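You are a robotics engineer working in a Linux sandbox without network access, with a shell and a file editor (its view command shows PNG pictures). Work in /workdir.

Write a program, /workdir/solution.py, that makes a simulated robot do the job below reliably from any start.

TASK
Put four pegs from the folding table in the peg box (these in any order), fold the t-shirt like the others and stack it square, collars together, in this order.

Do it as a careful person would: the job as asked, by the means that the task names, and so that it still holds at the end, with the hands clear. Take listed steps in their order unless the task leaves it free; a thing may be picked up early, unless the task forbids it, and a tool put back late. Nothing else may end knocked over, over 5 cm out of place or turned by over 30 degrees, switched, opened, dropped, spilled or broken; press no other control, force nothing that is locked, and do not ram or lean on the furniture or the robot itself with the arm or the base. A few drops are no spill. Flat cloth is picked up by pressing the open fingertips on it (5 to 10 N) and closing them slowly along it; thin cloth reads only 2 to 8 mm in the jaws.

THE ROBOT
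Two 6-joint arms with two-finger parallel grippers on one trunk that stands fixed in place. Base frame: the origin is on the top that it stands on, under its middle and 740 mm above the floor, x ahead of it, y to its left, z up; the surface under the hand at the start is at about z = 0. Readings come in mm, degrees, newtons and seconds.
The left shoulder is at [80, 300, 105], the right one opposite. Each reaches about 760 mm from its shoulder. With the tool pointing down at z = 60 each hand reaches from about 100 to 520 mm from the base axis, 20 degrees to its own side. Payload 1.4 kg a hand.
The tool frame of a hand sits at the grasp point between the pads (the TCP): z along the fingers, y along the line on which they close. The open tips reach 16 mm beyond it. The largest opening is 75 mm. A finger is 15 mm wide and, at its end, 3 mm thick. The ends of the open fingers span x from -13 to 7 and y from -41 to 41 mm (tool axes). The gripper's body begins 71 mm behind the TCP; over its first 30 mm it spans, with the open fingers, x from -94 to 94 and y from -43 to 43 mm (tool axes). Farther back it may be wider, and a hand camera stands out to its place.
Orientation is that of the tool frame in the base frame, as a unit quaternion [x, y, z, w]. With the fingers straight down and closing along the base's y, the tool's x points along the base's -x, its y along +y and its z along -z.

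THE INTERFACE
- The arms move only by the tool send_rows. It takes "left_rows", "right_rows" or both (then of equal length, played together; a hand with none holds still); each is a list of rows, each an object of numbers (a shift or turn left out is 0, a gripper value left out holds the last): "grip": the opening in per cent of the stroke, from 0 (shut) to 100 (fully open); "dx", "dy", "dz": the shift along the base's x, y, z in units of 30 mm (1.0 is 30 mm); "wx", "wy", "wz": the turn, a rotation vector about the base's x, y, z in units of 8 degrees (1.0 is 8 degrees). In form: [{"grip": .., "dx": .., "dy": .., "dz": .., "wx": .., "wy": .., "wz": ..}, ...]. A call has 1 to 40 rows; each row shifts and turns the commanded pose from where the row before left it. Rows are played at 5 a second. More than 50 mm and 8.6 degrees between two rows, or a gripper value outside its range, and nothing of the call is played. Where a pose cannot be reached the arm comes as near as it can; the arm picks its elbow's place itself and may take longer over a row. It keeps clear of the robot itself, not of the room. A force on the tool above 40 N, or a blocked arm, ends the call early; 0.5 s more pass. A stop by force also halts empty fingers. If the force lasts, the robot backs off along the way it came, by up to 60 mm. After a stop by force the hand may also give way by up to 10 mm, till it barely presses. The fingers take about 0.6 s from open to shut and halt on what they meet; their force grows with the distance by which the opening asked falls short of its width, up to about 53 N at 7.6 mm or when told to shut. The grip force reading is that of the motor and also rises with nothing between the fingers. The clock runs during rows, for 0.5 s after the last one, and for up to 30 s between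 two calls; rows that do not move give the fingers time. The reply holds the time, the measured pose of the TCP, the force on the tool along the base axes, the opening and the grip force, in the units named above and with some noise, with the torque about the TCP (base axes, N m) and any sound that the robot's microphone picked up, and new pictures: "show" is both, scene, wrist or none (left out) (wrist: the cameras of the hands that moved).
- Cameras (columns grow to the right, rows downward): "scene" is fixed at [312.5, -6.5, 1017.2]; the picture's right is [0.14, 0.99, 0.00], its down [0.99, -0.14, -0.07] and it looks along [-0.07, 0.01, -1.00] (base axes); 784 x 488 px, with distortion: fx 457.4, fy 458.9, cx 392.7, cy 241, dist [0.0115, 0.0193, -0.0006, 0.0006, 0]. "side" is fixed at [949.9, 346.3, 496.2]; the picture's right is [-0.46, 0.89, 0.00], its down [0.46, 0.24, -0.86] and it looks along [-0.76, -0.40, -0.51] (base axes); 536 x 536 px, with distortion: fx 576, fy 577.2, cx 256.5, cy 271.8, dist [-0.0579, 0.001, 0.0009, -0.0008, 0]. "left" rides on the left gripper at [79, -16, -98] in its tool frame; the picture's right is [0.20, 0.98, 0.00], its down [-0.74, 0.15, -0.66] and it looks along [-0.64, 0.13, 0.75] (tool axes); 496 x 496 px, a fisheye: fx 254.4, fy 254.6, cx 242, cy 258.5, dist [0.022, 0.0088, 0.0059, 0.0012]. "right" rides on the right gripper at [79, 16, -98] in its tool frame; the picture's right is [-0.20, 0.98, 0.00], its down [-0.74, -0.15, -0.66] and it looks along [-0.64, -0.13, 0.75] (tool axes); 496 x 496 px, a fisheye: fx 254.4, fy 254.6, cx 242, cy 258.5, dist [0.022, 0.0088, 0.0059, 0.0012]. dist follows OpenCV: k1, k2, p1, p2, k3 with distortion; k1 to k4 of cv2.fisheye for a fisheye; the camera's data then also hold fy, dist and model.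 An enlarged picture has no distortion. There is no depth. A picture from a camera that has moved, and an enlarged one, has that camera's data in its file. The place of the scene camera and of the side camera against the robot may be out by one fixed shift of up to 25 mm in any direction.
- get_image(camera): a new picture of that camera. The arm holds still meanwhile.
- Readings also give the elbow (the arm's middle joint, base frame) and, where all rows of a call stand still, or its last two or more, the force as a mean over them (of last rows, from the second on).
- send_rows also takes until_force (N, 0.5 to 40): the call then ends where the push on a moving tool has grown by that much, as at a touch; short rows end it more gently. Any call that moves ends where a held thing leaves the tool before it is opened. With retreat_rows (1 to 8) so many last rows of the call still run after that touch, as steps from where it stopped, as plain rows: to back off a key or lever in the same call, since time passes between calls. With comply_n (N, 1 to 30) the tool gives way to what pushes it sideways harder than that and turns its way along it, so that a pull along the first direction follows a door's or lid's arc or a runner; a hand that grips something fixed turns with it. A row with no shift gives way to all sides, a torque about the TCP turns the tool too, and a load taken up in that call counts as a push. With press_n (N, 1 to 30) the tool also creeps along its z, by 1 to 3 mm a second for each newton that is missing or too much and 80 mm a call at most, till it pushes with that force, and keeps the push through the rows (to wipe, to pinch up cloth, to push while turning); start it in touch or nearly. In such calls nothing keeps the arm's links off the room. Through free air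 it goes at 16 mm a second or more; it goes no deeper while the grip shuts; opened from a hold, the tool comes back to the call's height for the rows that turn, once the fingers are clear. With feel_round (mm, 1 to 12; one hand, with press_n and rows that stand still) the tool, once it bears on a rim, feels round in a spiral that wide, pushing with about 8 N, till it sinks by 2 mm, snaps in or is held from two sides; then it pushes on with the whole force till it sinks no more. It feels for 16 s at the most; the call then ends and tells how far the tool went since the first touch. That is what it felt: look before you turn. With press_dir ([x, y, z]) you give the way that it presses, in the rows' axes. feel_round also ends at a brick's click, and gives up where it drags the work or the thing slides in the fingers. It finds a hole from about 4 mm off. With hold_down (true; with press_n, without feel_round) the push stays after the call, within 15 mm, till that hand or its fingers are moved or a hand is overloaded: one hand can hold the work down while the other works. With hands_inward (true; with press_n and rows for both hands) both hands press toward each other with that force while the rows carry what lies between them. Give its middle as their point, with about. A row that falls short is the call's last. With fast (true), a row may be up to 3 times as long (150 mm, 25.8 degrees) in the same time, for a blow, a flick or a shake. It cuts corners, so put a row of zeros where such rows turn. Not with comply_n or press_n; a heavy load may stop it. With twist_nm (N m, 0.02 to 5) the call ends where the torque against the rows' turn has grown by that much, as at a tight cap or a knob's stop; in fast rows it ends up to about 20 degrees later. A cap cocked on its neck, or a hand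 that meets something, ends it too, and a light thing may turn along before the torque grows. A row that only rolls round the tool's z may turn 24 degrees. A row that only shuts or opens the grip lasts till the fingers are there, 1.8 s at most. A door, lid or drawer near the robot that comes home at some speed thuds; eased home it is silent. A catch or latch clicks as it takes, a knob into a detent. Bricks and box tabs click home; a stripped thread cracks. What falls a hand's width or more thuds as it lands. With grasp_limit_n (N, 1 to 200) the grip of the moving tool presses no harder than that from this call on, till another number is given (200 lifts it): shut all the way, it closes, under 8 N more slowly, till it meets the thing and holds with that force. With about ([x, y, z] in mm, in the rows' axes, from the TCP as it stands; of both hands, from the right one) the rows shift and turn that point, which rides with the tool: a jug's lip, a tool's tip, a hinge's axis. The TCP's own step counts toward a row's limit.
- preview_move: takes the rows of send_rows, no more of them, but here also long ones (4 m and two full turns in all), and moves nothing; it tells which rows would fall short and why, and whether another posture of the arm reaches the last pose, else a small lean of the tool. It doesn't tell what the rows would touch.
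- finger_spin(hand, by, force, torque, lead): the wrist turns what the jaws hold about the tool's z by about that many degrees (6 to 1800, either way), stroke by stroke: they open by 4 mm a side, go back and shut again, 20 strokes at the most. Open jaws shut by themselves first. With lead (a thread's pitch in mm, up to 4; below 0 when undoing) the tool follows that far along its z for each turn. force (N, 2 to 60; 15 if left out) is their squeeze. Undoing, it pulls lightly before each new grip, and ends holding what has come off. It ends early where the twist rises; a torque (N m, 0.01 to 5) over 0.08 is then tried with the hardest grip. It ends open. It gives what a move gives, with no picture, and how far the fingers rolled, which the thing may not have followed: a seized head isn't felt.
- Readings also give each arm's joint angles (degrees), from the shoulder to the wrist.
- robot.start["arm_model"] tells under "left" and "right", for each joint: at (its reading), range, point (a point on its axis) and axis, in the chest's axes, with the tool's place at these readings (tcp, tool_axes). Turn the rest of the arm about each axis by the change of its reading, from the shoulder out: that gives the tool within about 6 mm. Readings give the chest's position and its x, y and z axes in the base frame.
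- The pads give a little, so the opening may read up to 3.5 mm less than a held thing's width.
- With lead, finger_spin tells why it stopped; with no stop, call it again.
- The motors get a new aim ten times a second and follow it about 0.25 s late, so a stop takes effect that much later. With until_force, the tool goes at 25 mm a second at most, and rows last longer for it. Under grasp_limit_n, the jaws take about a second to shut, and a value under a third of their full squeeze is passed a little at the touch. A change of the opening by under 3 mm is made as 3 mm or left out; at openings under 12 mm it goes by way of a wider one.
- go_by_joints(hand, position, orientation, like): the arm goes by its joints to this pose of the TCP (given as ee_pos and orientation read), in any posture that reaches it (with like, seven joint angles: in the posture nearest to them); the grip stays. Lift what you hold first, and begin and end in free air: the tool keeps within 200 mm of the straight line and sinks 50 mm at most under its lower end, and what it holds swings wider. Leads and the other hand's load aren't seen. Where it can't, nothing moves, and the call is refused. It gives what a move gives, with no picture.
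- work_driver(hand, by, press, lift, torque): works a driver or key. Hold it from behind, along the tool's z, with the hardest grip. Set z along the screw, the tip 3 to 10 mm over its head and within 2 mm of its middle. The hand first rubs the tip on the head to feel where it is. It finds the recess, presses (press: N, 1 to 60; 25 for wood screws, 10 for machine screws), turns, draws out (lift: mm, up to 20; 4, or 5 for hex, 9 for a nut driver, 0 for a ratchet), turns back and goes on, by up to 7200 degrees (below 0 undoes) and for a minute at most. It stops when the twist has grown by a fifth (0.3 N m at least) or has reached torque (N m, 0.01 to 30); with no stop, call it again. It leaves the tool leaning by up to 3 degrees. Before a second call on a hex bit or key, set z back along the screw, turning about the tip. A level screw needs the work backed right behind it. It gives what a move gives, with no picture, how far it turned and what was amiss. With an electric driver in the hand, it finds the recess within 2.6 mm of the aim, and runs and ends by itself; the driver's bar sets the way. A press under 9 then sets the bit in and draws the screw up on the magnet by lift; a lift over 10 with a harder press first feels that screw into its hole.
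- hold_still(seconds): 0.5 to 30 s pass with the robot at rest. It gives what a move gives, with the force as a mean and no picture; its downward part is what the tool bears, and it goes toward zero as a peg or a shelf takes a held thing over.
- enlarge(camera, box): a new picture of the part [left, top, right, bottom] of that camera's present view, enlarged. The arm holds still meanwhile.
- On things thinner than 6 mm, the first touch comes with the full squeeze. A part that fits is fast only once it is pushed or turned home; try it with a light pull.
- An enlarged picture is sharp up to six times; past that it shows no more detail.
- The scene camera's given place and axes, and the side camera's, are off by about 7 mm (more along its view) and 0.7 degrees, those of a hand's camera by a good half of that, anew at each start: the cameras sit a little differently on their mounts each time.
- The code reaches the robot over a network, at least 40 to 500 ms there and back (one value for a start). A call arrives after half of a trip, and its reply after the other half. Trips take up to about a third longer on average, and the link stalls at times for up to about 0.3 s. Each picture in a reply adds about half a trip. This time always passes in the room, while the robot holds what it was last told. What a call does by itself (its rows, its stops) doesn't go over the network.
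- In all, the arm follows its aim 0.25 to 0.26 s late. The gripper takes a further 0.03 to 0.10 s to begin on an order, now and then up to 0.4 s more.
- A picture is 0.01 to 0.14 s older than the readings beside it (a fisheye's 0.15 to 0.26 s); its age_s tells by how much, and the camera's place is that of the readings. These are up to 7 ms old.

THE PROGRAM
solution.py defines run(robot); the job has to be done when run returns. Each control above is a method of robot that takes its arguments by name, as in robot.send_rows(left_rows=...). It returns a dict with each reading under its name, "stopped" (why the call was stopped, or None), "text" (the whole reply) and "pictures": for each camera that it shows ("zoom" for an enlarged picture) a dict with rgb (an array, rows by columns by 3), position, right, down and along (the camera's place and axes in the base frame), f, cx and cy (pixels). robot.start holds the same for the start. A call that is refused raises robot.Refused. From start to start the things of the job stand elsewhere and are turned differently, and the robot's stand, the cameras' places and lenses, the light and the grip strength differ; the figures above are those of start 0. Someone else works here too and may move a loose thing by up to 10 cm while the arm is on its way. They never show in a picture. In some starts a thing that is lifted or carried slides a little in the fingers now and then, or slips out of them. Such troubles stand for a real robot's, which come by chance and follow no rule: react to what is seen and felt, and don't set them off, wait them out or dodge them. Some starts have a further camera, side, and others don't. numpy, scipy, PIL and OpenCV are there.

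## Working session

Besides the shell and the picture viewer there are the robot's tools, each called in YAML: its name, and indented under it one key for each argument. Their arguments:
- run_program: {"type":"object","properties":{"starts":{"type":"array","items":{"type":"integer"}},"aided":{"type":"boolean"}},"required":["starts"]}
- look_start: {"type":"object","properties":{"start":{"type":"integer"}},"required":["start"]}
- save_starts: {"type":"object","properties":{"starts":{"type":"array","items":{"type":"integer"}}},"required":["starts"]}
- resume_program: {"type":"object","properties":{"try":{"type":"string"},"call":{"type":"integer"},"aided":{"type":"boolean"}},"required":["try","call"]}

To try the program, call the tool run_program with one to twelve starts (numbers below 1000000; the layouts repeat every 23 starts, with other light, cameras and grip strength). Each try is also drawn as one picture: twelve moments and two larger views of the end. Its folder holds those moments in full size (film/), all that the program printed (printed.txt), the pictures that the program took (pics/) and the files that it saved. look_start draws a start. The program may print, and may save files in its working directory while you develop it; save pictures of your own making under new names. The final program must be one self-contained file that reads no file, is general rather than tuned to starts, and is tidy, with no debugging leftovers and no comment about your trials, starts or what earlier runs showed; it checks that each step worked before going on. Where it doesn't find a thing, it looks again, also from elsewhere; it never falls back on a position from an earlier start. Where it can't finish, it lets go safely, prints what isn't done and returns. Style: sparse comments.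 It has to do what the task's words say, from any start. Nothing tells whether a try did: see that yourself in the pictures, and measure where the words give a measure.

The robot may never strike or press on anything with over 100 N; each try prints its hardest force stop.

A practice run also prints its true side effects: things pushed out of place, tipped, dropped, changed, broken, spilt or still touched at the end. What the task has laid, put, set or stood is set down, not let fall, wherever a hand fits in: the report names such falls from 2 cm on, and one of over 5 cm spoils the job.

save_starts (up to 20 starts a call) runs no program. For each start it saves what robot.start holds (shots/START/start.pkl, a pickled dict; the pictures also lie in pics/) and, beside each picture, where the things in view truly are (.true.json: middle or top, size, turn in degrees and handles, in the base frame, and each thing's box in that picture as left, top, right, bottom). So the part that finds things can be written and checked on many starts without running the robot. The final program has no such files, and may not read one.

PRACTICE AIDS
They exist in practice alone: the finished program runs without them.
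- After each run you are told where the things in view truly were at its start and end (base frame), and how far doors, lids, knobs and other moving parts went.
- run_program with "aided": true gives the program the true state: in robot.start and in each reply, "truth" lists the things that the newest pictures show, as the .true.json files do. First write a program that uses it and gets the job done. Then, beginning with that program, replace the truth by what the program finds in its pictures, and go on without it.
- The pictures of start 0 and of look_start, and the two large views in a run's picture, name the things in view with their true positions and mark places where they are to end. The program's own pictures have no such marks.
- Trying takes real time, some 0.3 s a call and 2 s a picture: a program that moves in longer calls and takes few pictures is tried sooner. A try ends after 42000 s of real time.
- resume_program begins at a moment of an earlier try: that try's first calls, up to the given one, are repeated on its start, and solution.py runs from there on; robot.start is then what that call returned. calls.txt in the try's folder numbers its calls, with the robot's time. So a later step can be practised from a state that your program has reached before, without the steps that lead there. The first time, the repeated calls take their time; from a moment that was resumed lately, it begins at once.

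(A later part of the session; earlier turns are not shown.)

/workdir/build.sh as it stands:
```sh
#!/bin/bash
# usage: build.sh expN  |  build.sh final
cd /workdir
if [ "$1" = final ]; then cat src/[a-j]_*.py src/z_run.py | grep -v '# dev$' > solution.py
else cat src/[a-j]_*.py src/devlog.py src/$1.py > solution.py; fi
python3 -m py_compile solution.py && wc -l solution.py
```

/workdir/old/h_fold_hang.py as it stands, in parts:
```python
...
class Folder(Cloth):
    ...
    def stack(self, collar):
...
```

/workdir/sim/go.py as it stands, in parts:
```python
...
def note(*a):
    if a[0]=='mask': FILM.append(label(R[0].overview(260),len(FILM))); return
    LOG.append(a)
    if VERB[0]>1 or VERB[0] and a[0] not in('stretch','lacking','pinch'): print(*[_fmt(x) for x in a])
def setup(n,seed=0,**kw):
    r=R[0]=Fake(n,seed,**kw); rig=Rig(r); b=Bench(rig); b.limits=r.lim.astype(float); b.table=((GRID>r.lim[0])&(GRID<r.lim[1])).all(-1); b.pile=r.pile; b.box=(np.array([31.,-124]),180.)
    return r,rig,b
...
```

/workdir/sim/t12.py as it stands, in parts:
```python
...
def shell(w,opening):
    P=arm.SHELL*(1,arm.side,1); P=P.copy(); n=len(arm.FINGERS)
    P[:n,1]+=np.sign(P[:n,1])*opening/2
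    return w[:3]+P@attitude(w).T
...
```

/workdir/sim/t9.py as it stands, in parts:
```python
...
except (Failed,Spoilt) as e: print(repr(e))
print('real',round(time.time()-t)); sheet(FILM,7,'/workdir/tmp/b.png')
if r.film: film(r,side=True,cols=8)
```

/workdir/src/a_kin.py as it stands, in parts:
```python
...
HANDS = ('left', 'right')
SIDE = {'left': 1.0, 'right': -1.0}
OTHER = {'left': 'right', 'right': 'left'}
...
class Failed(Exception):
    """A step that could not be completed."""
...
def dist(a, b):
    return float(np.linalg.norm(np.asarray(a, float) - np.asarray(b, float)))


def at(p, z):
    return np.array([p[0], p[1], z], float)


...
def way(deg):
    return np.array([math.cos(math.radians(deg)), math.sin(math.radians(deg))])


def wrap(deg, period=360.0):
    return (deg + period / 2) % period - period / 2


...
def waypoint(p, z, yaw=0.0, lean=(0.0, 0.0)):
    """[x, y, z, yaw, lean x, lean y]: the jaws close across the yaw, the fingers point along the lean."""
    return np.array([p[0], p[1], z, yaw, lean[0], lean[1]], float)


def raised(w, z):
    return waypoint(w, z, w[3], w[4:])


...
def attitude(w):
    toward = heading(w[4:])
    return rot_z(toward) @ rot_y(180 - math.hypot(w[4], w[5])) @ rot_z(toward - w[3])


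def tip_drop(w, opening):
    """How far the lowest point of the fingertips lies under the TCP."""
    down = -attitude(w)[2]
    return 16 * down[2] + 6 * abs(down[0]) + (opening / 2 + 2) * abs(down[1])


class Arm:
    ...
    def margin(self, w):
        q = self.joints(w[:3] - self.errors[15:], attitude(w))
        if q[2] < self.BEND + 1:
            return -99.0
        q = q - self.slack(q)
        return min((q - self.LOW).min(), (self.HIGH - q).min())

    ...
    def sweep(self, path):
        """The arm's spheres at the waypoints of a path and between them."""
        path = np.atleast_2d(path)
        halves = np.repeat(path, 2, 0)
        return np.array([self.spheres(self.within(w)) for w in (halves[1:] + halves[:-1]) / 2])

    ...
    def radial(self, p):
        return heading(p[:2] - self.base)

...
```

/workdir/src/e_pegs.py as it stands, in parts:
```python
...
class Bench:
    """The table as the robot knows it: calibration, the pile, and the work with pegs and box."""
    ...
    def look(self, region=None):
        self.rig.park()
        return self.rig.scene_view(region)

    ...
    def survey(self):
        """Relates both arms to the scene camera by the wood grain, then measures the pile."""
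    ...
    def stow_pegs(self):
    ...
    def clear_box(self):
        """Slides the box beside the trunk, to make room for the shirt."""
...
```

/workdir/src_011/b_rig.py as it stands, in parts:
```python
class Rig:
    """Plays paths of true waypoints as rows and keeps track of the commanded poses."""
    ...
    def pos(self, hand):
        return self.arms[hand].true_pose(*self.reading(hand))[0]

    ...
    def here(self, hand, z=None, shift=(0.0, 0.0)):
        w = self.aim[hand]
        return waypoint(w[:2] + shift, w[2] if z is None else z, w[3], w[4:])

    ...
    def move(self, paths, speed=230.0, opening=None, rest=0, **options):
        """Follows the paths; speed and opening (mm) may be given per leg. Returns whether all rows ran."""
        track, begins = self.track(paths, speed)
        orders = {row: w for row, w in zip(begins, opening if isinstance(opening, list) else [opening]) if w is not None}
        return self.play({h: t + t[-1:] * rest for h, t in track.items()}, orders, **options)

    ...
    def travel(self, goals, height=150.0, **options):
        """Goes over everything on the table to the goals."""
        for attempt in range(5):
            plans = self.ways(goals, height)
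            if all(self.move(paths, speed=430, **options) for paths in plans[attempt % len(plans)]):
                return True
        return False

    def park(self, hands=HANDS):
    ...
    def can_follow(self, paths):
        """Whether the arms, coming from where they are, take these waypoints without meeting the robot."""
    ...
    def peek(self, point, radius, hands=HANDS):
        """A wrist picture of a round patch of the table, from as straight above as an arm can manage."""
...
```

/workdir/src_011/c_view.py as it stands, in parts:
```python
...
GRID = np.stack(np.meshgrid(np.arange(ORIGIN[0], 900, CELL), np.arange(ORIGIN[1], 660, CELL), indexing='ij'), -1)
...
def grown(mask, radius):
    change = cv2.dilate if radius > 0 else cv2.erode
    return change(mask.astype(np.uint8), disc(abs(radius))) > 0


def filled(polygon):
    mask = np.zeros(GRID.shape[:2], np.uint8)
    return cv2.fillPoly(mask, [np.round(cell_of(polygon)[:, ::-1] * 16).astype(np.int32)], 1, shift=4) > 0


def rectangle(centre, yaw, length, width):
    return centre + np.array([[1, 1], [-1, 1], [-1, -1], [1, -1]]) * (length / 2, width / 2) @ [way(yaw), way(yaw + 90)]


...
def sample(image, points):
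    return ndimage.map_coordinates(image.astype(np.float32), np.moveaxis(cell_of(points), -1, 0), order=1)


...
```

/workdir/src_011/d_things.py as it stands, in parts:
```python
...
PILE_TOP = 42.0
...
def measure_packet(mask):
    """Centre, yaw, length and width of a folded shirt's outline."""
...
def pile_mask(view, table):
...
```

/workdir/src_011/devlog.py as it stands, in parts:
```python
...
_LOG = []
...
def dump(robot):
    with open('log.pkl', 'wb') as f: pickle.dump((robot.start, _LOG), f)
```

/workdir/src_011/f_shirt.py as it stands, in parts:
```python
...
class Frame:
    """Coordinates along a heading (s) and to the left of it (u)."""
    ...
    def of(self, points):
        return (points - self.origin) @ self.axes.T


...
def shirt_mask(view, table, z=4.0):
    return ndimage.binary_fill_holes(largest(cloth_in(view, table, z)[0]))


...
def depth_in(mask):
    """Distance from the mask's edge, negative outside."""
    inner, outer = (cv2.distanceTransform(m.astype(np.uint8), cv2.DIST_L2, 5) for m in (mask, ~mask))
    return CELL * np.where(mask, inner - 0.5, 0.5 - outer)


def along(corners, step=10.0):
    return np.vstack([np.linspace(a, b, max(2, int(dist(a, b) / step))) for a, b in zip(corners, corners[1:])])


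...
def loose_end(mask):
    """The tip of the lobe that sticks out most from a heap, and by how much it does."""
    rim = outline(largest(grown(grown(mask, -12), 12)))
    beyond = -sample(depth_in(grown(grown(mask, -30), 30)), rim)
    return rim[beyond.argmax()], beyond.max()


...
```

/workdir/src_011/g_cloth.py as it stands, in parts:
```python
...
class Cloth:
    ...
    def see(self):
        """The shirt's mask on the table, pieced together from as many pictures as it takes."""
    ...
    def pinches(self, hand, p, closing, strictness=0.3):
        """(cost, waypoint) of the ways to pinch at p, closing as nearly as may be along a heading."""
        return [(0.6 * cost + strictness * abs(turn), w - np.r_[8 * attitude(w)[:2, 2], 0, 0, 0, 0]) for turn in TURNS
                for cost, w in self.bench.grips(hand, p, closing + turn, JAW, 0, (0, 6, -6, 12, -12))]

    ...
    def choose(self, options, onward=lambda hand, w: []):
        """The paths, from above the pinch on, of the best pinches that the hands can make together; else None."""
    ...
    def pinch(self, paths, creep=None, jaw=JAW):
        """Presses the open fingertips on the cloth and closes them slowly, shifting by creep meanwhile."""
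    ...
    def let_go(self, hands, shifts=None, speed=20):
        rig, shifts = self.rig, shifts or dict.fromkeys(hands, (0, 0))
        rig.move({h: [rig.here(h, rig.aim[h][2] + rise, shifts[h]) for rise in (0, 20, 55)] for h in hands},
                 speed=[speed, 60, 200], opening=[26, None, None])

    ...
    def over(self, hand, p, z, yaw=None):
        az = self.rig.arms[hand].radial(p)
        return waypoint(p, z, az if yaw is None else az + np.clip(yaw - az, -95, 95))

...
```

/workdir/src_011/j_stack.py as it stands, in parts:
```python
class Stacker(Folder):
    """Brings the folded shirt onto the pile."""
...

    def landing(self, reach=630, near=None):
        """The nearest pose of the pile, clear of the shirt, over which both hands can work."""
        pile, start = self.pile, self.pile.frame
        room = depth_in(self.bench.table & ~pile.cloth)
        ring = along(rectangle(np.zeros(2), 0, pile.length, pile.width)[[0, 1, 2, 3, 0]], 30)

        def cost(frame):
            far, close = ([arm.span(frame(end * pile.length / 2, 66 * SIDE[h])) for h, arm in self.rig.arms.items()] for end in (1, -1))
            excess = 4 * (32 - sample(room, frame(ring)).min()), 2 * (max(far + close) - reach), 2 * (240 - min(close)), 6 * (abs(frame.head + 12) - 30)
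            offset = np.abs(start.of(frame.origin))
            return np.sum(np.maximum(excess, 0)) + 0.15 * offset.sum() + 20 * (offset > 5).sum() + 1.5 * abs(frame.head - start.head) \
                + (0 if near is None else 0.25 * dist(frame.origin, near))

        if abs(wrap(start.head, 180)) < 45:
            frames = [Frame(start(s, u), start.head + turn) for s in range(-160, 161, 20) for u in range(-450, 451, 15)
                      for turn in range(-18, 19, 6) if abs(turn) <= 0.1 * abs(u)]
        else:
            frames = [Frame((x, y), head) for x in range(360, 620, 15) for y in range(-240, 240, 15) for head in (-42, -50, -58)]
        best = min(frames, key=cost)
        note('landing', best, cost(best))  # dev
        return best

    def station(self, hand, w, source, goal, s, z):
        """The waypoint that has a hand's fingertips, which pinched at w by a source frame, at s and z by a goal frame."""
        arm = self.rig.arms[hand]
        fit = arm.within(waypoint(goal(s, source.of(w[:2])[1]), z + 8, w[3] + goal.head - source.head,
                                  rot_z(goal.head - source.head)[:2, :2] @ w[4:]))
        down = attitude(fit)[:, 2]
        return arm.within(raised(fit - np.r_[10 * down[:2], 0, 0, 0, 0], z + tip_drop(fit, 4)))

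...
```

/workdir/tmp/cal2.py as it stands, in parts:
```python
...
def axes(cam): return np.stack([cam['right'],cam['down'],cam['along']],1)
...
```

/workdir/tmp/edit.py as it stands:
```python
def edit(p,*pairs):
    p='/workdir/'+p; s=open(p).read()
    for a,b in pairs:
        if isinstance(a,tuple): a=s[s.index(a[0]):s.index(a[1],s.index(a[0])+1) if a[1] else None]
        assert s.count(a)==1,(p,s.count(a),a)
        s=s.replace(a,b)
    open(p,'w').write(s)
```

```bash
cd /workdir && cat src/e_pegs.py
```

```text
SURVEY_POSES = ((230, 100, -50), (420, 130, 30), (330, 240, -10), (330, -110, -100), (490, 110, -85), (210, -50, -45),
                (300, 40, -70), (380, 200, -60), (260, 160, -100))
PEG_SLOTS = ((0, 20, 0, 7), (0, -20, 0, 7), (17, 0, 48, 23), (-17, 0, 48, 23))
SEARCH_SPOTS = ((300, -200), (300, 200), (500, 0), (200, 0), (500, -350), (500, 350), (250, -450), (680, -100))


class Bench:
    """The table as the robot knows it: calibration, the pile, and the work with pegs and box."""

    def __init__(self, rig):
        self.rig = rig
        self.limits = self.table = None
        self.pile = None
        self.box = self.box_home = None

    def look(self, region=None):
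        self.rig.park()
        return self.rig.scene_view(region)

    def headroom(self, hand, w):
        """How far the gripper's body stays off the box and the pile."""
        points, gaps = self.rig.arms[hand].shell(w), []
        for centre, yaw, length, width, top in ((*self.box, *BOX), (*self.pile, PILE_TOP)):
            beside = np.abs((points[:, :2] - centre) @ rot_z(yaw)[:2, :2]) - (length / 2, width / 2)
            gaps.append(np.c_[beside, points[:, 2] - top].max(1).min())
        return min(gaps)

    def survey(self):
        """Relates both arms to the scene camera by the wood grain, then measures the pile."""
        rig = self.rig
        scene = self.look()
        self.mark_table([scene])
        reference, known = scene.grain()
        shots, glances = [], []
        for hand in HANDS:
            matched = 0
            for i, (x, y, yaw) in enumerate(SURVEY_POSES):
                if i >= 6 and matched >= 4:
                    break
                rig.travel({hand: waypoint((x, y * SIDE[hand]), 160, yaw * SIDE[hand])}, opening=0, rest=1)
                glances.append((hand, rig.reading(hand), rig.wrist_view(hand)))
                matches = match_grain(glances[-1][2], reference, known & self.table)
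                note('grain', hand, i, None if matches is None else len(matches[0]))  # dev
                if matches is not None:
                    shots.append((*glances[-1], matches))
                    matched += 1
            rig.park()
        rig.scene_error = adjust(scene, shots, rig.arms, rig.homes)
        note('calibration', rig.scene_error, rig.arms['left'].errors, rig.arms['right'].errors)  # dev
        for hand in HANDS:
            rig.sync(hand, rig.sent[hand])
        views = [scene.moved(rig.scene_error)] + [view.on_arm(rig.arms[h], *reading) for h, reading, view in glances]
        self.mark_table(views)
        self.measure_pile(views)

    def mark_table(self, views):
        self.limits = find_table(views)
        self.table = ((GRID > self.limits[0]) & (GRID < self.limits[1])).all(-1)
        note('table', self.limits.ravel())  # dev

    def measure_pile(self, views):
        masks = [pile_mask(view, self.table)[0] for view in views]
        spots = [GRID[m].mean(0) for m in sorted(masks, key=lambda m: abs(m.sum() - 10000))[:2] if m.sum() > 400]
        for spot in spots + [np.array(s, float) for s in SEARCH_SPOTS]:
            for radius in (150, 180, 210):
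                view = self.rig.peek(spot, radius)
                if view is None:
                    break
                pile = find_pile(view, self.table)
                note('pile', spot, pile)  # dev
                if pile and dist(pile[0], spot) < 45 and 150 < pile[3] < pile[2] < 300:
                    self.pile = pile
                    return
                mask = pile_mask(view, self.table)[0]
                if mask.sum() < 1500:
                    break
                spot = GRID[mask].mean(0)

    def search(self, finder):
        """What a finder makes of the scene picture or, failing that, of wrist pictures round the table."""
        found = finder(self.look())
        for spot in SEARCH_SPOTS:
            if found or not sample(self.table, np.array([spot], float))[0]:
                continue
            view = self.rig.peek(np.array(spot, float), 170)
            found = view and finder(view)
        return found

    def locate_box(self, guess=None):
        box = self.search(lambda view: find_box(view, self.table, guess))
        if not box:
            raise Failed('the peg box was not found')
        return box

    def loose_pegs(self, view, box):
        taken = filled(rectangle(*box, *BOX[:2])) | ~grown(self.table, -30)
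        for arm in self.rig.arms.values():
            taken |= filled(rectangle(arm.base + (0, 130 * arm.side), 0, 130, 380))
        if self.pile:
            taken |= grown(filled(rectangle(*self.pile)), 12)
        return [peg for peg in find_pegs(view, self.table) if sample(taken, peg[0][None])[0] < 0.5]

    def stow_pegs(self):
        stowed, tries, box = 0, [], None
        for _ in range(14):
            view = self.look()
            box = find_box(view, self.table, box) or self.locate_box()
            pegs = self.loose_pegs(view, box)
            note('pegs', stowed, box, pegs)  # dev
            if not pegs and stowed >= 4:
                return
            pegs = pegs or self.search(lambda v: self.loose_pegs(v, box))
            if not pegs:
                break
            peg = min(pegs, key=lambda p: dist(p[0], box[0]) + 500 * sum(dist(p[0], t) < 20 for t in tries))
            earlier = sum(dist(peg[0], t) < 20 for t in tries)
            tries.append(peg[0])
            stowed += self.stow(peg, box, PEG_SLOTS[min(stowed, 3)], view, earlier)
        if stowed < 4:
            raise Failed(f'only {stowed} of the four pegs are in the box')

    def grips(self, hand, p, closing, opening, height, tilts=(0,)):
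        """(cost, waypoint) of the ways to stand the fingertips at a height over p, closing along a heading."""
        arm, found = self.rig.arms[hand], []
        for yaw, lean, tilt in itertools.product(arm.yaws(p, closing), range(-36, 37, 6), tilts):
            w = waypoint(p, 0, yaw, lean * way(yaw) + tilt * way(yaw + 90))
            w[2] = height + tip_drop(w, opening)
            if arm.margin(w) > 4 and arm.margin(raised(w, w[2] + 25)) > 2:
                found.append((abs(lean) + 2.5 * abs(tilt) + 0.03 * abs(yaw - arm.radial(p)) + 0.01 * arm.span(p), w))
        return sorted(found, key=lambda option: option[0])

    def carried(self, hand, pick, start, goal, rise):
        """Waypoints that bring a thing, held at pick, from the pose start to the pose goal or its half turn."""
        arm, found = self.rig.arms[hand], []
        for turn in wrap(goal[1] - start[1], 180) + np.array([0, -180, 180]):
            w = raised(moved(pick, start, (goal[0], start[1] + turn)), pick[2] + rise)
            if abs(w[3] - arm.radial(w)) < 114 and arm.margin(w) > 4:
                found.append(w)
        return found

    def plan_peg(self, peg, goals, skip):
        """Hand, pick and place for the first of the goals that the arms can serve."""
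        refused = set()
        for (goal, rise), shift in itertools.product(goals, (0, 24, -24)):
            picks = [(cost, hand, pick) for hand in HANDS for cost, pick in
                     self.grips(hand, peg[0] + shift * way(peg[1]), peg[1] + 90, 36, 2, (0, 7, -7, 14, -14))]
            options = [(cost + 0.02 * abs(place[3] - pick[3]), hand, pick, place) for cost, hand, pick in picks
                       if (hand, *pick) not in refused for place in self.carried(hand, pick, peg, goal, rise)]
            options.sort(key=lambda option: option[0])
            for _, hand, pick, place in options[2 * skip:][:10]:
                inward = pick - np.r_[9 * unit(pick[:2] - self.rig.arms[hand].base), 4, 0, 0, 0]
                path = [raised(pick, 90), inward, pick, raised(pick, 90), raised(place, 90), place]
                if self.rig.can_follow({hand: path}):
                    return hand, pick, place, goal
                if not self.rig.can_follow({hand: path[:3]}):
                    refused.add((hand, *pick))
        return None

    def stow(self, peg, box, slot, view, skip):
        """Brings a peg into the box, or to a free spot that both hands reach. Returns whether it is in the box."""
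        rig = self.rig

        def seat(box):
            return box[0] + rot_z(box[1])[:2, :2] @ slot[:2], box[1] + slot[2]

        _, red, blue, seen = tints(view, 0.0, self.table)
        taken = ~seen | (np.abs(red) > 0.2)
        for centre, yaw in find_pegs(view, self.table):
            taken |= filled(rectangle(centre, yaw, 90, 30))
        room = ndimage.distance_transform_edt(~grown(grown(taken, -3), 3)) * CELL
        free = GRID.reshape(-1, 2)[np.argmax(np.minimum(room, 90) - 0.15 * np.linalg.norm(GRID - (280, 0), axis=-1))]
        goals = [(seat(box), slot[3])] + [((free, yaw), 1) for yaw in (0, 60, 120)]
        plan = self.plan_peg(peg, goals, skip) or self.plan_peg(peg, goals, 0)
        note('plan', plan)  # dev
        if plan is None:
            return False
        hand, pick, place, goal = plan
        to_box = goal is goals[0][0]
        rig.travel({hand: raised(pick, 85)}, opening=38, rest=1)
        others = [p[0] for p in find_pegs(view, self.table) if dist(p[0], peg[0]) > 5]
        close = [p[0] - peg[0] for p in find_pegs(rig.wrist_view(hand), self.table)
                 if dist(p[0], peg[0]) < 130 and all(dist(p[0], other) > 20 for other in others)]
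        note('hover', close)  # dev
        if close and min(map(np.linalg.norm, close)) > 14 and not skip:
            return False
        rig.move({hand: raised(pick, 45)}, speed=150)
        rig.move({hand: raised(pick, pick[2] - 7)}, speed=45, rest=1)
        note('touch', rig.pos(hand) - pick[:3])  # dev
        if rig.pos(hand)[2] > pick[2] + 9:
            rig.move({hand: raised(pick, 85)})
            return False
        rig.move({hand: raised(pick, rig.pos(hand)[2] + 1)}, speed=45)
        rig.jaws(hand, 0)
        if not 8 < rig.width(hand) < 24:
            rig.jaws(hand, 38)
            return False
        heap = grown(shirt_mask(view, self.table, 50.0), 60)
        way_over = np.array(rig.arms[hand].route(pick, place, 0))[:, :2]
        height = 145 if sample(heap, np.linspace(way_over[:-1], way_over[1:], 6)).any() else 85
        rig.move({hand: rig.arms[hand].route(pick, place, height) + [raised(place, 85)]}, rest=1)
        if to_box and rig.width(hand) > 8:
            now = find_box(rig.wrist_view(hand), self.table, box)
            note('box', now and (now[0] - box[0], wrap(now[1] - box[1], 180)))  # dev
            if now and (dist(now[0], box[0]) > 9 or abs(wrap(now[1] - box[1], 180)) > 8):
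                box = self.locate_box()
                options = self.carried(hand, pick, peg, seat(box), slot[3])
                to_box = bool(options)
                place = options[0] if options else raised(pick, pick[2] + 1)
                rig.travel({hand: raised(place, 85)}, rest=1)
        if rig.width(hand) < 8:
            return False
        rig.move({hand: raised(place, 62)}, speed=120)
        rig.move({hand: place}, speed=50, rest=1)
        held, height = rig.width(hand), rig.pos(hand)[2]
        note('place', held, height - place[2])  # dev
        if height > place[2] + 6:
            rig.move({hand: raised(place, height)})
        rig.jaws(hand, held + 7)
        rig.move({hand: rig.here(hand, 80)}, speed=150)
        return to_box and held > 8

    def plan_drag(self, stations):
        """Hand and waypoints that drag the box by a wall through poses (centre, yaw)."""
        box, options = self.box, []
        for hand, side in itertools.product(HANDS, (0, 90, 180, 270)):
            arm = self.rig.arms[hand]
            wall = box[0] + way(box[1] + side) * (BOX[side % 180 // 90] / 2 - 4)
            for cost, pick in self.grips(hand, wall, box[1] + side, 8, 24, (0, 6, -6)):
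                path = [pick] + [moved(pick, box, station) for station in stations]
                if all(arm.margin(w) > 4 and abs(w[3] - arm.radial(w)) < 114 for w in path):
                    crowding = max(0, 6 - arm.room(arm.sweep([raised(pick, 95)] + path + [raised(path[-1], 95)])))
                    options.append((cost + 10 * (side % 180 > 0) + 4 * crowding, hand, path))
        options.sort(key=lambda option: option[0])
        for _, hand, path in options[:20]:
            if self.rig.can_follow({hand: [raised(path[0], 95)] + path + [raised(path[-1], 95)]}):
                return hand, path, stations[-1]
        return None

    def drag_box(self, hand, path, goal):
        rig = self.rig
        rig.park([OTHER[hand]])
        rig.travel({hand: raised(path[0], 95)}, opening=32, rest=1)
        if not self.box_stands(hand):
            return
        outward = unit(path[0][:2] - self.box[0])
        for offset in (0, 10, -10):
            pick = path[0] + np.r_[offset * outward, 0, 0, 0, 0]
            rig.move({hand: [raised(pick, 72), pick]}, speed=70, rest=1)
            note('wall', offset, rig.pos(hand) - pick[:3])  # dev
            if rig.pos(hand)[2] < pick[2] + 9:
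                rig.jaws(hand, 0, grasp_limit_n=25)
                if 2 < rig.width(hand) < 15 and rig.move({hand: path[1:]}, speed=130, rest=1):
                    self.box = goal
                rig.jaws(hand, 22, grasp_limit_n=200)
                break
            rig.move({hand: raised(pick, 72)})
        rig.move({hand: rig.here(hand, 95)}, speed=150, rest=1)
        self.box_stands(hand)

    def box_stands(self, hand):
        """Whether the box is where it is thought to be; if not, its pose is put right."""
        now = find_box(self.rig.wrist_view(hand), self.table, self.box) or self.locate_box(self.box)
        note('box', now, self.box)  # dev
        if dist(now[0], self.box[0]) < 15 and abs(now[1] - self.box[1]) < 10:
            return True
        self.box = now
        return False

    def slide_box(self, goal):
        """Brings the box to a pose; near the trunk it goes straight in and out."""
        for _ in range(6):
            centre, yaw = self.box
            note('slide', self.box, goal)  # dev
            if dist(centre, goal[0]) < 18 and abs(yaw - goal[1]) < 10:
                return
            leave = enter = []
            if dist(centre, goal[0]) > 45:
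                leave = [(np.array([190.0, centre[1]]), yaw)] if centre[0] < 170 else []
                enter = [(goal[0] + (140, 0), goal[1])] if goal[0][0] < 100 else []
            halfway = np.array([280.0, (centre[1] + goal[0][1]) / 2]), (yaw + goal[1]) / 2
            plan = self.plan_drag(leave + enter + [goal]) or self.plan_drag(leave + [halfway])
            if plan is None:
                return
            self.drag_box(*plan)

    def clear_box(self):
        """Slides the box beside the trunk, to make room for the shirt."""
        self.box = self.box_home = self.locate_box()
        x = max(self.limits[0, 0], -45) + BOX[0] / 2 + 6
        for side in math.copysign(1, self.box[0][1]) * np.array([1, -1]):
            self.slide_box((np.array([x, 124 * side]), self.box[1] - wrap(self.box[1], 180)))
            if self.box[0][0] < 70:
                return
        raise Failed('the peg box could not be moved out of the way')

    def restore_box(self):
        if self.box_home:
            self.slide_box(self.box_home)
            if dist(self.box[0], self.box_home[0]) > 40 or abs(self.box[1] - self.box_home[1]) > 25:
                raise Failed('the peg box is not back in its place')
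```

```bash
cd /workdir && cp -r src src_015 && cat > src/i_pile.py <<'EOF'


TIP_HEIGHT = 7.0


def spin(deg):
    return np.exp(1j * np.radians(deg))


def level(z):
    """Complex numbers as points of the table."""
    return np.stack([np.real(z), np.imag(z)], -1)


def fingertip(p, yaw, lean):
    """The waypoint that has the shut fingertips at p, low enough for the pile's bottom shirt."""
    w = waypoint(p, 0, yaw, lean)
    w[:3] = at(p - 14 * attitude(w)[:2, 2], TIP_HEIGHT + tip_drop(w, 0))
    return w


class Pile:
    """The pile of folded shirts, which a fingertip pushes into reach of both hands and back. Its frame heads for the fold."""

    def __init__(self, bench):
        self.bench, self.rig = bench, bench.rig
        centre, collar, self.length, self.width = bench.pile
        self.home = self.frame = Frame(centre, wrap(collar + 180))
        self.top = PILE_TOP
        self.note_cloth(np.zeros(GRID.shape[:2], bool))
        self.sides, self.slants, self.turns, self.lengths, backs, asides = np.array(list(self.strokes())).T
        self.contacts = spin(self.sides) * (1j * asides - backs)

    def strokes(self):
        """Pushes on a side that move the pile along an arc: the slanted force's lever sets the bend."""
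        for side, slant, bend, length in itertools.product((0, 90, 180, 270), (0, -15, 15), (0, -0.13, 0.13, -0.26, 0.26), (25, 55, 95, 145)):
            back = (self.width if side % 180 else self.length) / 2 + 9
            aside = -(math.radians(bend) * 90 ** 2 + back * way(slant)[1]) / way(slant)[0]
            if abs(aside) < 62:
                yield side, slant, bend * length, length, back, aside

    def note_cloth(self, mask):
        self.cloth, self.free = mask, depth_in(self.bench.table & ~mask)

    def mask(self, view):
        table = self.bench.table
        mask = pile_mask(view, table)[0]
        if self.top == PILE_TOP:
            return mask
        blue = shirt_mask(view, table, PILE_TOP + 4)
        return blue | mask if (grown(blue, 6) & mask).any() and (mask & ~grown(blue, 60)).sum() < 50 else blue

    def locate(self, before=None):
        """Measures where the pile lies, given where it is expected and where it was."""
        loaded, known = self.top > PILE_TOP, [self.frame, before or self.frame]
        spots = [known[0].origin, known[1].origin, self.home.origin]
        view = self.bench.look()
        for radius in (150, 200, 170, 220, 170, 220, 0):
            mask = self.mask(view) if view else None
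            if view and mask.sum() > 6000 and (grown(mask, 6) & ~view.plan(PILE_TOP)[1]).sum() < 60:
                centre, yaw, length, width = measure_packet(mask)
                note('pile at', centre, yaw, length, width, self.frame)  # dev
                if dist((length, width), (self.length, self.width)) < (60 if loaded else 18):
                    guess = min(known, key=lambda frame: dist(frame.origin, centre)).head
                    self.frame = Frame(centre, guess + wrap(yaw - guess, 90 if loaded else 180))
                    self.bench.pile = centre, self.frame.head + 180, self.length, self.width
                    return
            if radius:
                spots = [GRID[mask].mean(0)] + spots if view and mask.sum() > 2500 else spots
                view = self.rig.peek(spots[0], radius)
                spots = spots[1:] + spots[:1]
        raise Failed('the pile was lost from sight')

    def room(self, centre, head):
        """How far the pile stays off the table's edge and the cloth, at poses with complex centres."""
        ring = along(rectangle(np.zeros(2), 0, self.length, self.width)[[0, 1, 2, 3, 0]], 55) @ (1, 1j)
        return sample(self.free, level(centre[..., None] + spin(head)[..., None] * ring)).min(-1)

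    def pushed(self, centre, head, share=1.0):
        """The poses to which a share of each stroke leads."""
        turns = share * self.turns
        return centre + share * self.lengths * spin(head + self.sides + self.slants + turns / 2), head + turns

    def strain(self, centre, head):
        """How far each stroke's contact lies beyond what each arm reaches with ease."""
        tip = centre + spin(head) * self.contacts
        out = np.array([tip - complex(*arm.base) for arm in self.rig.arms.values()])
        angle = np.abs(np.angle(spin(head + self.sides) / out, deg=True))
        reach = np.interp(angle, (60, 90, 120, 150, 180), (715, 680, 600, 490, 400) if self.top == PILE_TOP else (715, 640, 550, 440, 360))
        return np.maximum(np.maximum(np.abs(out) - reach, 270 - np.abs(out)), 250 - np.abs(tip))

    def plan(self, excesses):
        """The strokes that begin the best series of pushes to a pose where no excess is left, the best first."""
        centre, head, spent = np.array([[complex(*self.frame.origin)]]), np.array([[self.frame.head]]), np.zeros((1, 1))
        first = np.arange(len(self.sides))[None]
        ratings = np.full(first.size, np.inf)
        for _ in range(6):
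            end = self.pushed(centre, head)
            strain = np.maximum(self.strain(centre, head), self.strain(*end)).min(0)
            landing = sample(self.free, level(centre + spin(head) * (self.contacts - 26 * spin(self.sides))))
            spent = spent + 10 + 0.02 * self.lengths + 0.08 * (np.abs(self.turns) + np.abs(self.slants)) + np.interp(strain, (-30, 0, 30, 300), (0, 4, 60, 9000))
            spent = spent + 3 * np.maximum(10 - np.minimum(self.room(*end), self.room(*self.pushed(centre, head, 0.5))), 0) + np.maximum(15 - landing, 0)
            total = (spent + np.maximum(np.array(excesses(*end)) + 14, 0).sum(0)).ravel()
            first = np.broadcast_to(first, spent.shape).ravel()
            np.minimum.at(ratings, first, total)
            order = np.argsort(total)[:6000]
            cells = np.c_[level(end[0].ravel()[order]) // 22, end[1].ravel()[order] // 9]
            kept = order[np.sort(np.unique(cells, axis=0, return_index=True)[1])[:150]]
            centre, head, spent, first = (values.ravel()[kept, None] for values in (*end, spent, first))
        note('plan', np.sort(ratings)[:3])  # dev
        return np.argsort(ratings)

    def clearance(self, hand, w, frame):
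        """How far the gripper stays off the table, the cloth on it and the pile."""
        points = self.rig.arms[hand].shell(w)
        beside = (np.abs(frame.of(points[:, :2])) - (self.length / 2 + 4, self.width / 2 + 4)).max(1)
        return min((points[:, 2] - 6 - 16 * sample(self.cloth, points)).min(), np.maximum(beside, points[:, 2] - self.top - 3).min())

    def pushers(self, hand, contacts, frames):
        """(cost, hand, path) of the ways to lead the fingertips through contacts, which head the way of the push."""
        arm = self.rig.arms[hand]
        for ahead, roll in itertools.product((5, 20, 35), range(-120, 121, 30)):
            path = []
            for contact in contacts:
                az = arm.radial(contact.origin)
                ways = (fingertip(contact.origin, az + roll, ahead * contact.axes[0] + extra * way(az)) for extra in sorted(range(-30, 70, 5), key=abs))
                path += itertools.islice((w for w in ways if arm.margin(w) > 3.5), 1)
            room = min(map(self.clearance, [hand] * len(path), path, frames)) if len(path) == len(contacts) else -99
            if room > -2:
                lean = max(math.hypot(*w[4:]) for w in path)
                yield 0.5 * lean - 3 * min(room, 10) + 0.02 * abs(roll) + 3 * max(0, 8 - arm.room(arm.sweep(path))), hand, path

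    def push(self, stroke):
        """Makes a stroke with a fingertip just off the table; returns whether an arm can."""
        rig, start = self.rig, (complex(*self.frame.origin), self.frame.head)
        poses = [[values[stroke] for values in self.pushed(*start, share)] for share in (0, 0, 0.33, 0.67, 1, 1)]
        frames = [Frame(level(centre), head) for centre, head in poses]
        contacts = [Frame(f(level(self.contacts[stroke] - gap * spin(self.sides[stroke]))), f.head + self.sides[stroke])
                    for f, gap in zip(frames, (26, 0, 0, 0, 0, 20))]
        able = [hand for hand, strain in zip(HANDS, self.strain(*start)[:, stroke]) if strain < 40]
        for _, hand, path in sorted((o for h in able for o in self.pushers(h, contacts, frames)), key=lambda o: o[0])[:6:2]:
            if rig.can_follow({hand: [raised(path[0], 110)] + path}):
                note('push', hand, self.sides[stroke], self.slants[stroke], self.turns[stroke], self.lengths[stroke], self.frame, frames[-1], path[1], path[-2])  # dev
                rig.park([OTHER[hand]])
                rig.travel({hand: raised(path[0], 110)}, opening=0)
                rig.move({hand: [raised(path[0], path[0][2] + rise) for rise in (25, -TIP_HEIGHT - 12)]}, speed=[170, 70], rest=1)
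                floor = np.clip(rig.pos(hand)[2] - path[0][2] + TIP_HEIGHT, -12, 8)
                note('floor', floor)  # dev
                if rig.move({hand: [raised(w, w[2] + floor) for w in path]}, speed=[60, 70, 100, 100, 100, 100]):
                    self.frame = frames[-1]
                note('pushed', rig.pos(hand) - rig.aim[hand][:3])  # dev
                rig.move({hand: rig.here(hand, 150)})
                return True
        return False

    def slide(self, excesses):
        """Pushes the pile till none of the excesses of its pose is above zero. Returns the largest that is left."""
        for pushes in itertools.count():
            before = self.frame
            left = np.max(excesses(np.array([complex(*before.origin)]), np.array([before.head])))
            note('left', left)  # dev
            if left < 0 or pushes == 12 or not any(map(self.push, self.plan(excesses)[:25])):
                return left
            self.locate(before)

    def off_home(self, centre, head):
        return [np.abs(centre - complex(*self.home.origin)) - 24, 2 * (np.abs(head - self.home.head) - 12)]

    def out_of_reach(self, centre, head):
        """By how much a pose of the pile keeps both hands from laying a shirt on it."""
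        excesses = [24 - self.room(centre, head), 3 * (np.abs(head + 12) - 34)]
        for hand, arm in self.rig.arms.items():
            fold, collar = (np.abs(centre + spin(head) * complex(s, 64 * SIDE[hand]) - complex(*arm.base))
                            for s in (self.length / 2 - 15, -self.length / 2 - 20))
            excesses += [fold - 615, collar - 580, 255 - collar]
        return excesses
EOF
cat > sim/t13.py <<'EOF'
from go import *
from go import _fmt
import itertools
VERB[0]=0
def truepush(P,T,stroke,rng,c):
    # T: true pose (x,y,head); the tip follows the planned path from the measured pose
    start=(complex(*P.frame.origin),P.frame.head)
    err=complex(*rng.normal(0,4,2)); n=spin(P.sides[stroke])
    pts=[]
    for sh in np.linspace(0,1,40):
        ce,he=(v[stroke] for v in P.pushed(*start,sh)); pts.append(ce+spin(he)*P.contacts[stroke]+err)
    z,h=complex(T[0],T[1]),T[2]; back=-(P.contacts[stroke]/n).real
    pts=list(np.linspace(pts[0]-26*n*spin(start[1]),pts[0],10))+pts
    for a,b in zip(pts,pts[1:]):
        rot=spin(h)*n; q=(b-z)/rot
        if q.real<=-back: continue
        v=(b-a)/rot; x,y=-back,q.imag; D=c*c+x*x+y*y
        vx=((c*c+x*x)*v.real+x*y*v.imag)/D; vy=(x*y*v.real+(c*c+y*y)*v.imag)/D
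        if abs(vy)>0.5*vx:
            m=math.copysign(.5,vy); k=v.real/(1-y*(x*m-y)/c/c); vx,vy=k,k*m
        z+=rot*complex(vx,vy); h+=math.degrees((x*vy-y*vx)/c/c)
    return np.array([z.real,z.imag,h])
for n in eval(sys.argv[1]):
  for seed in range(int(sys.argv[2])):
    r,rig,b=setup(n,1,heap='none'); rng=np.random.default_rng(seed+n*7); c=rng.uniform(75,125)
    t=time.time(); S=Stacker(b); P=S.pile; T=[np.r_[P.frame.origin,P.frame.head]]
    fr=S.frame; P.note_cloth(filled(rectangle(fr(105,0),fr.head,230,190)))
    old=P.push; fails=[0]; log=[]
    rig.move=lambda *a,**k:True; rig.travel=lambda *a,**k:True; rig.park=lambda *a,**k:True
    rig.pos=lambda h:np.zeros(3)
    def push(s):
        f=P.frame; ok=old(s)
        if ok:
            g=P.frame; P.frame=f; T[0]=truepush(P,T[0],s,rng,c); l=[l for l in LOG if l[0]=='push'][-1]
            log.append(f"{l[1][0]}{int(l[2])}/{int(l[5])}/{int(l[4])}:L{max(math.hypot(*l[8][4:]),math.hypot(*l[9][4:])):.0f}")
        else: fails[0]+=1
        return ok
    def locate(before=None): m=T[0]+rng.normal(0,1,3)*(3,3,1.5); P.frame=Frame(m[:2],m[2])
    P.push=push; P.locate=locate
    a=P.slide(P.out_of_reach); out=T[0].copy(); log.append('|')
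    P.top=64; P.note_cloth(P.cloth&False); b_=P.slide(P.off_home)
    print(n,f'c{c:.0f}',round(a),np.round(out).astype(int),round(b_),np.round(T[0]-np.r_[P.home.origin,P.home.head]).astype(int),'fails',fails[0],' '.join(log),f'{time.time()-t:.0f}s',flush=True)
EOF
python3 - <<'EOF'
import sys; sys.path.insert(0,'/workdir/tmp')
from edit import edit
edit('src/j_stack.py',(("    def landing(self","    def station("),""))
EOF
timeout 550 python3 sim/t13.py '(4,8,10,11,19,22,0,2,13,18,20)' 1
```

```text
4 c118 -2 [451 167 -45] -16 [ 0 -1  7] fails 0 r180/95/12:L47 l0/95/12:L57 r180/145/18:L45 r180/95/12:L51 r180/95/12:L50 l270/55/14:L29 | l0/95/-12:L35 l0/145/-37:L37 l0/55/-14:L41 r90/95/-12:L35 6s
8 c111 -12 [451 159 -43] -1 [18 12  8] fails 0 r180/145/18:L58 l0/55/14:L48 l0/95/12:L61 r180/145/-18:L54 l0/145/18:L49 r180/145/18:L46 r180/145/18:L45 l270/55/14:L29 | l0/145/-18:L35 l0/95/-24:L23 l0/55/-14:L29 r90/95/-12:L35 r180/55/-14:L39 l90/25/-6:L35 9s
10 c94 -20 [478 156 -41] -11 [11  5  4] fails 0 r180/145/0:L53 l0/55/14:L43 l0/145/0:L52 r180/145/18:L42 r180/145/18:L44 r180/55/14:L40 | l0/145/-37:L35 l0/145/-18:L51 l90/25/-6:L34 r90/55/0:L35 6s
11 c114 -9 [518 130 -43] -3 [ 0 15 11] fails 0 l0/95/12:L57 l0/25/3:L48 r180/145/18:L45 l0/55/0:L36 r180/145/18:L40 r180/145/18:L38 l0/55/14:L20 | l0/145/-37:L35 l0/55/-14:L48 l90/55/-14:L34 6s
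19 c124 -12 [514 109 -41] -6 [-3  5  7] fails 0 r180/25/-3:L47 r180/95/-24:L48 l0/145/18:L56 r180/145/18:L45 r180/145/18:L40 r90/55/14:L20 l270/25/6:L30 | l0/145/-18:L35 l0/145/-18:L49 r90/55/-7:L35 7s
22 c104 -5 [428 160 -43] -13 [-4  3  4] fails 0 r180/145/-37:L43 l0/145/18:L37 r180/145/18:L44 r180/145/18:L42 l270/25/6:L29 | l0/95/0:L35 l0/145/0:L35 l0/95/-12:L35 5s
0 c107 -23 [450 180 -21] -16 [  0 -11  -2] fails 0 l270/145/-18:L32 l270/25/0:L34 | l90/145/18:L20 l90/25/0:L20 3s
2 c117 -7 [476  35  -5] -17 [-8 -1  1] fails 0 l270/145/0:L33 l270/145/-37:L35 l270/95/24:L35 | r90/145/0:L20 l90/145/-18:L35 l90/145/18:L20 4s
13 c89 -15 [450 188 -22] -9 [13  1  5] fails 0 r0/95/-12:L48 l270/55/-7:L33 | l270/95/0:L35 l90/145/18:L33 3s
18 c75 -5 [466 187 -21] -9 [ 7  6 -9] fails 0 l270/145/-18:L20 r0/145/0:L34 | l270/95/12:L35 r90/145/18:L35 l90/145/-18:L35 l180/25/6:L12 4s
20 c108 -16 [430 200 -24] -13 [6 8 3] fails 0 l270/145/0:L20 r0/95/-12:L40 | l270/55/14:L35 l90/95/24:L32 l90/145/-18:L35 3s
```

```bash
cd /workdir && cat > src/exp9.py <<'EOF'

def truth_now(rig):
    T={}
    for e in _LOG[::-1]:
        if e[0] in('get_image','enlarge'):
            for t in e[2].get('truth') or []: T.setdefault(t['name'],t)
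            break
    return T
_locate=Pile.locate
def _loc(self,before=None):
    _locate(self,before)
    note('TRUTH',self.frame,[(n[7],t['centre'],t['yaw']-90) for n,t in truth_now(self.rig).items() if 'folded' in n])
Pile.locate=_loc
def run(robot):
    T0=time.time()
    try:
        rig=Rig(robot); B=Bench(rig); B.survey()
        try: B.stow_pegs(); B.clear_box()
        except Failed as e: note('FAILED',e); print(e)
        c=Stacker(B); P=c.pile
        m=c.see(); tip,_=loose_end(m); centre=GRID[m].mean(0)
        for hand in ('right','left'):
            paths=c.choose({hand:c.pinches(hand,centre+0.3*(tip-centre),0,0.1)})
            if paths: break
        c.pinch(paths)
        rig.move({hand:[c.over(hand,centre,420),c.over(hand,(190,0),420),c.over(hand,(190,0),60)]},300); c.let_go([hand]); rig.park()
        P.note_cloth(c.see()|filled(rectangle(c.frame(105,0),c.frame.head,230,190)))
        P.locate()
        note('RESULT out',P.slide(P.out_of_reach),P.frame,time.time()-T0)
        note('RESULT back',P.slide(P.off_home),P.frame,P.home,time.time()-T0)
    except Exception as e:
        import traceback; note(traceback.format_exc()); print(repr(e)[:100])
    finally: dump(robot)
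EOF
./build.sh exp9
```

```text
1885 solution.py
```

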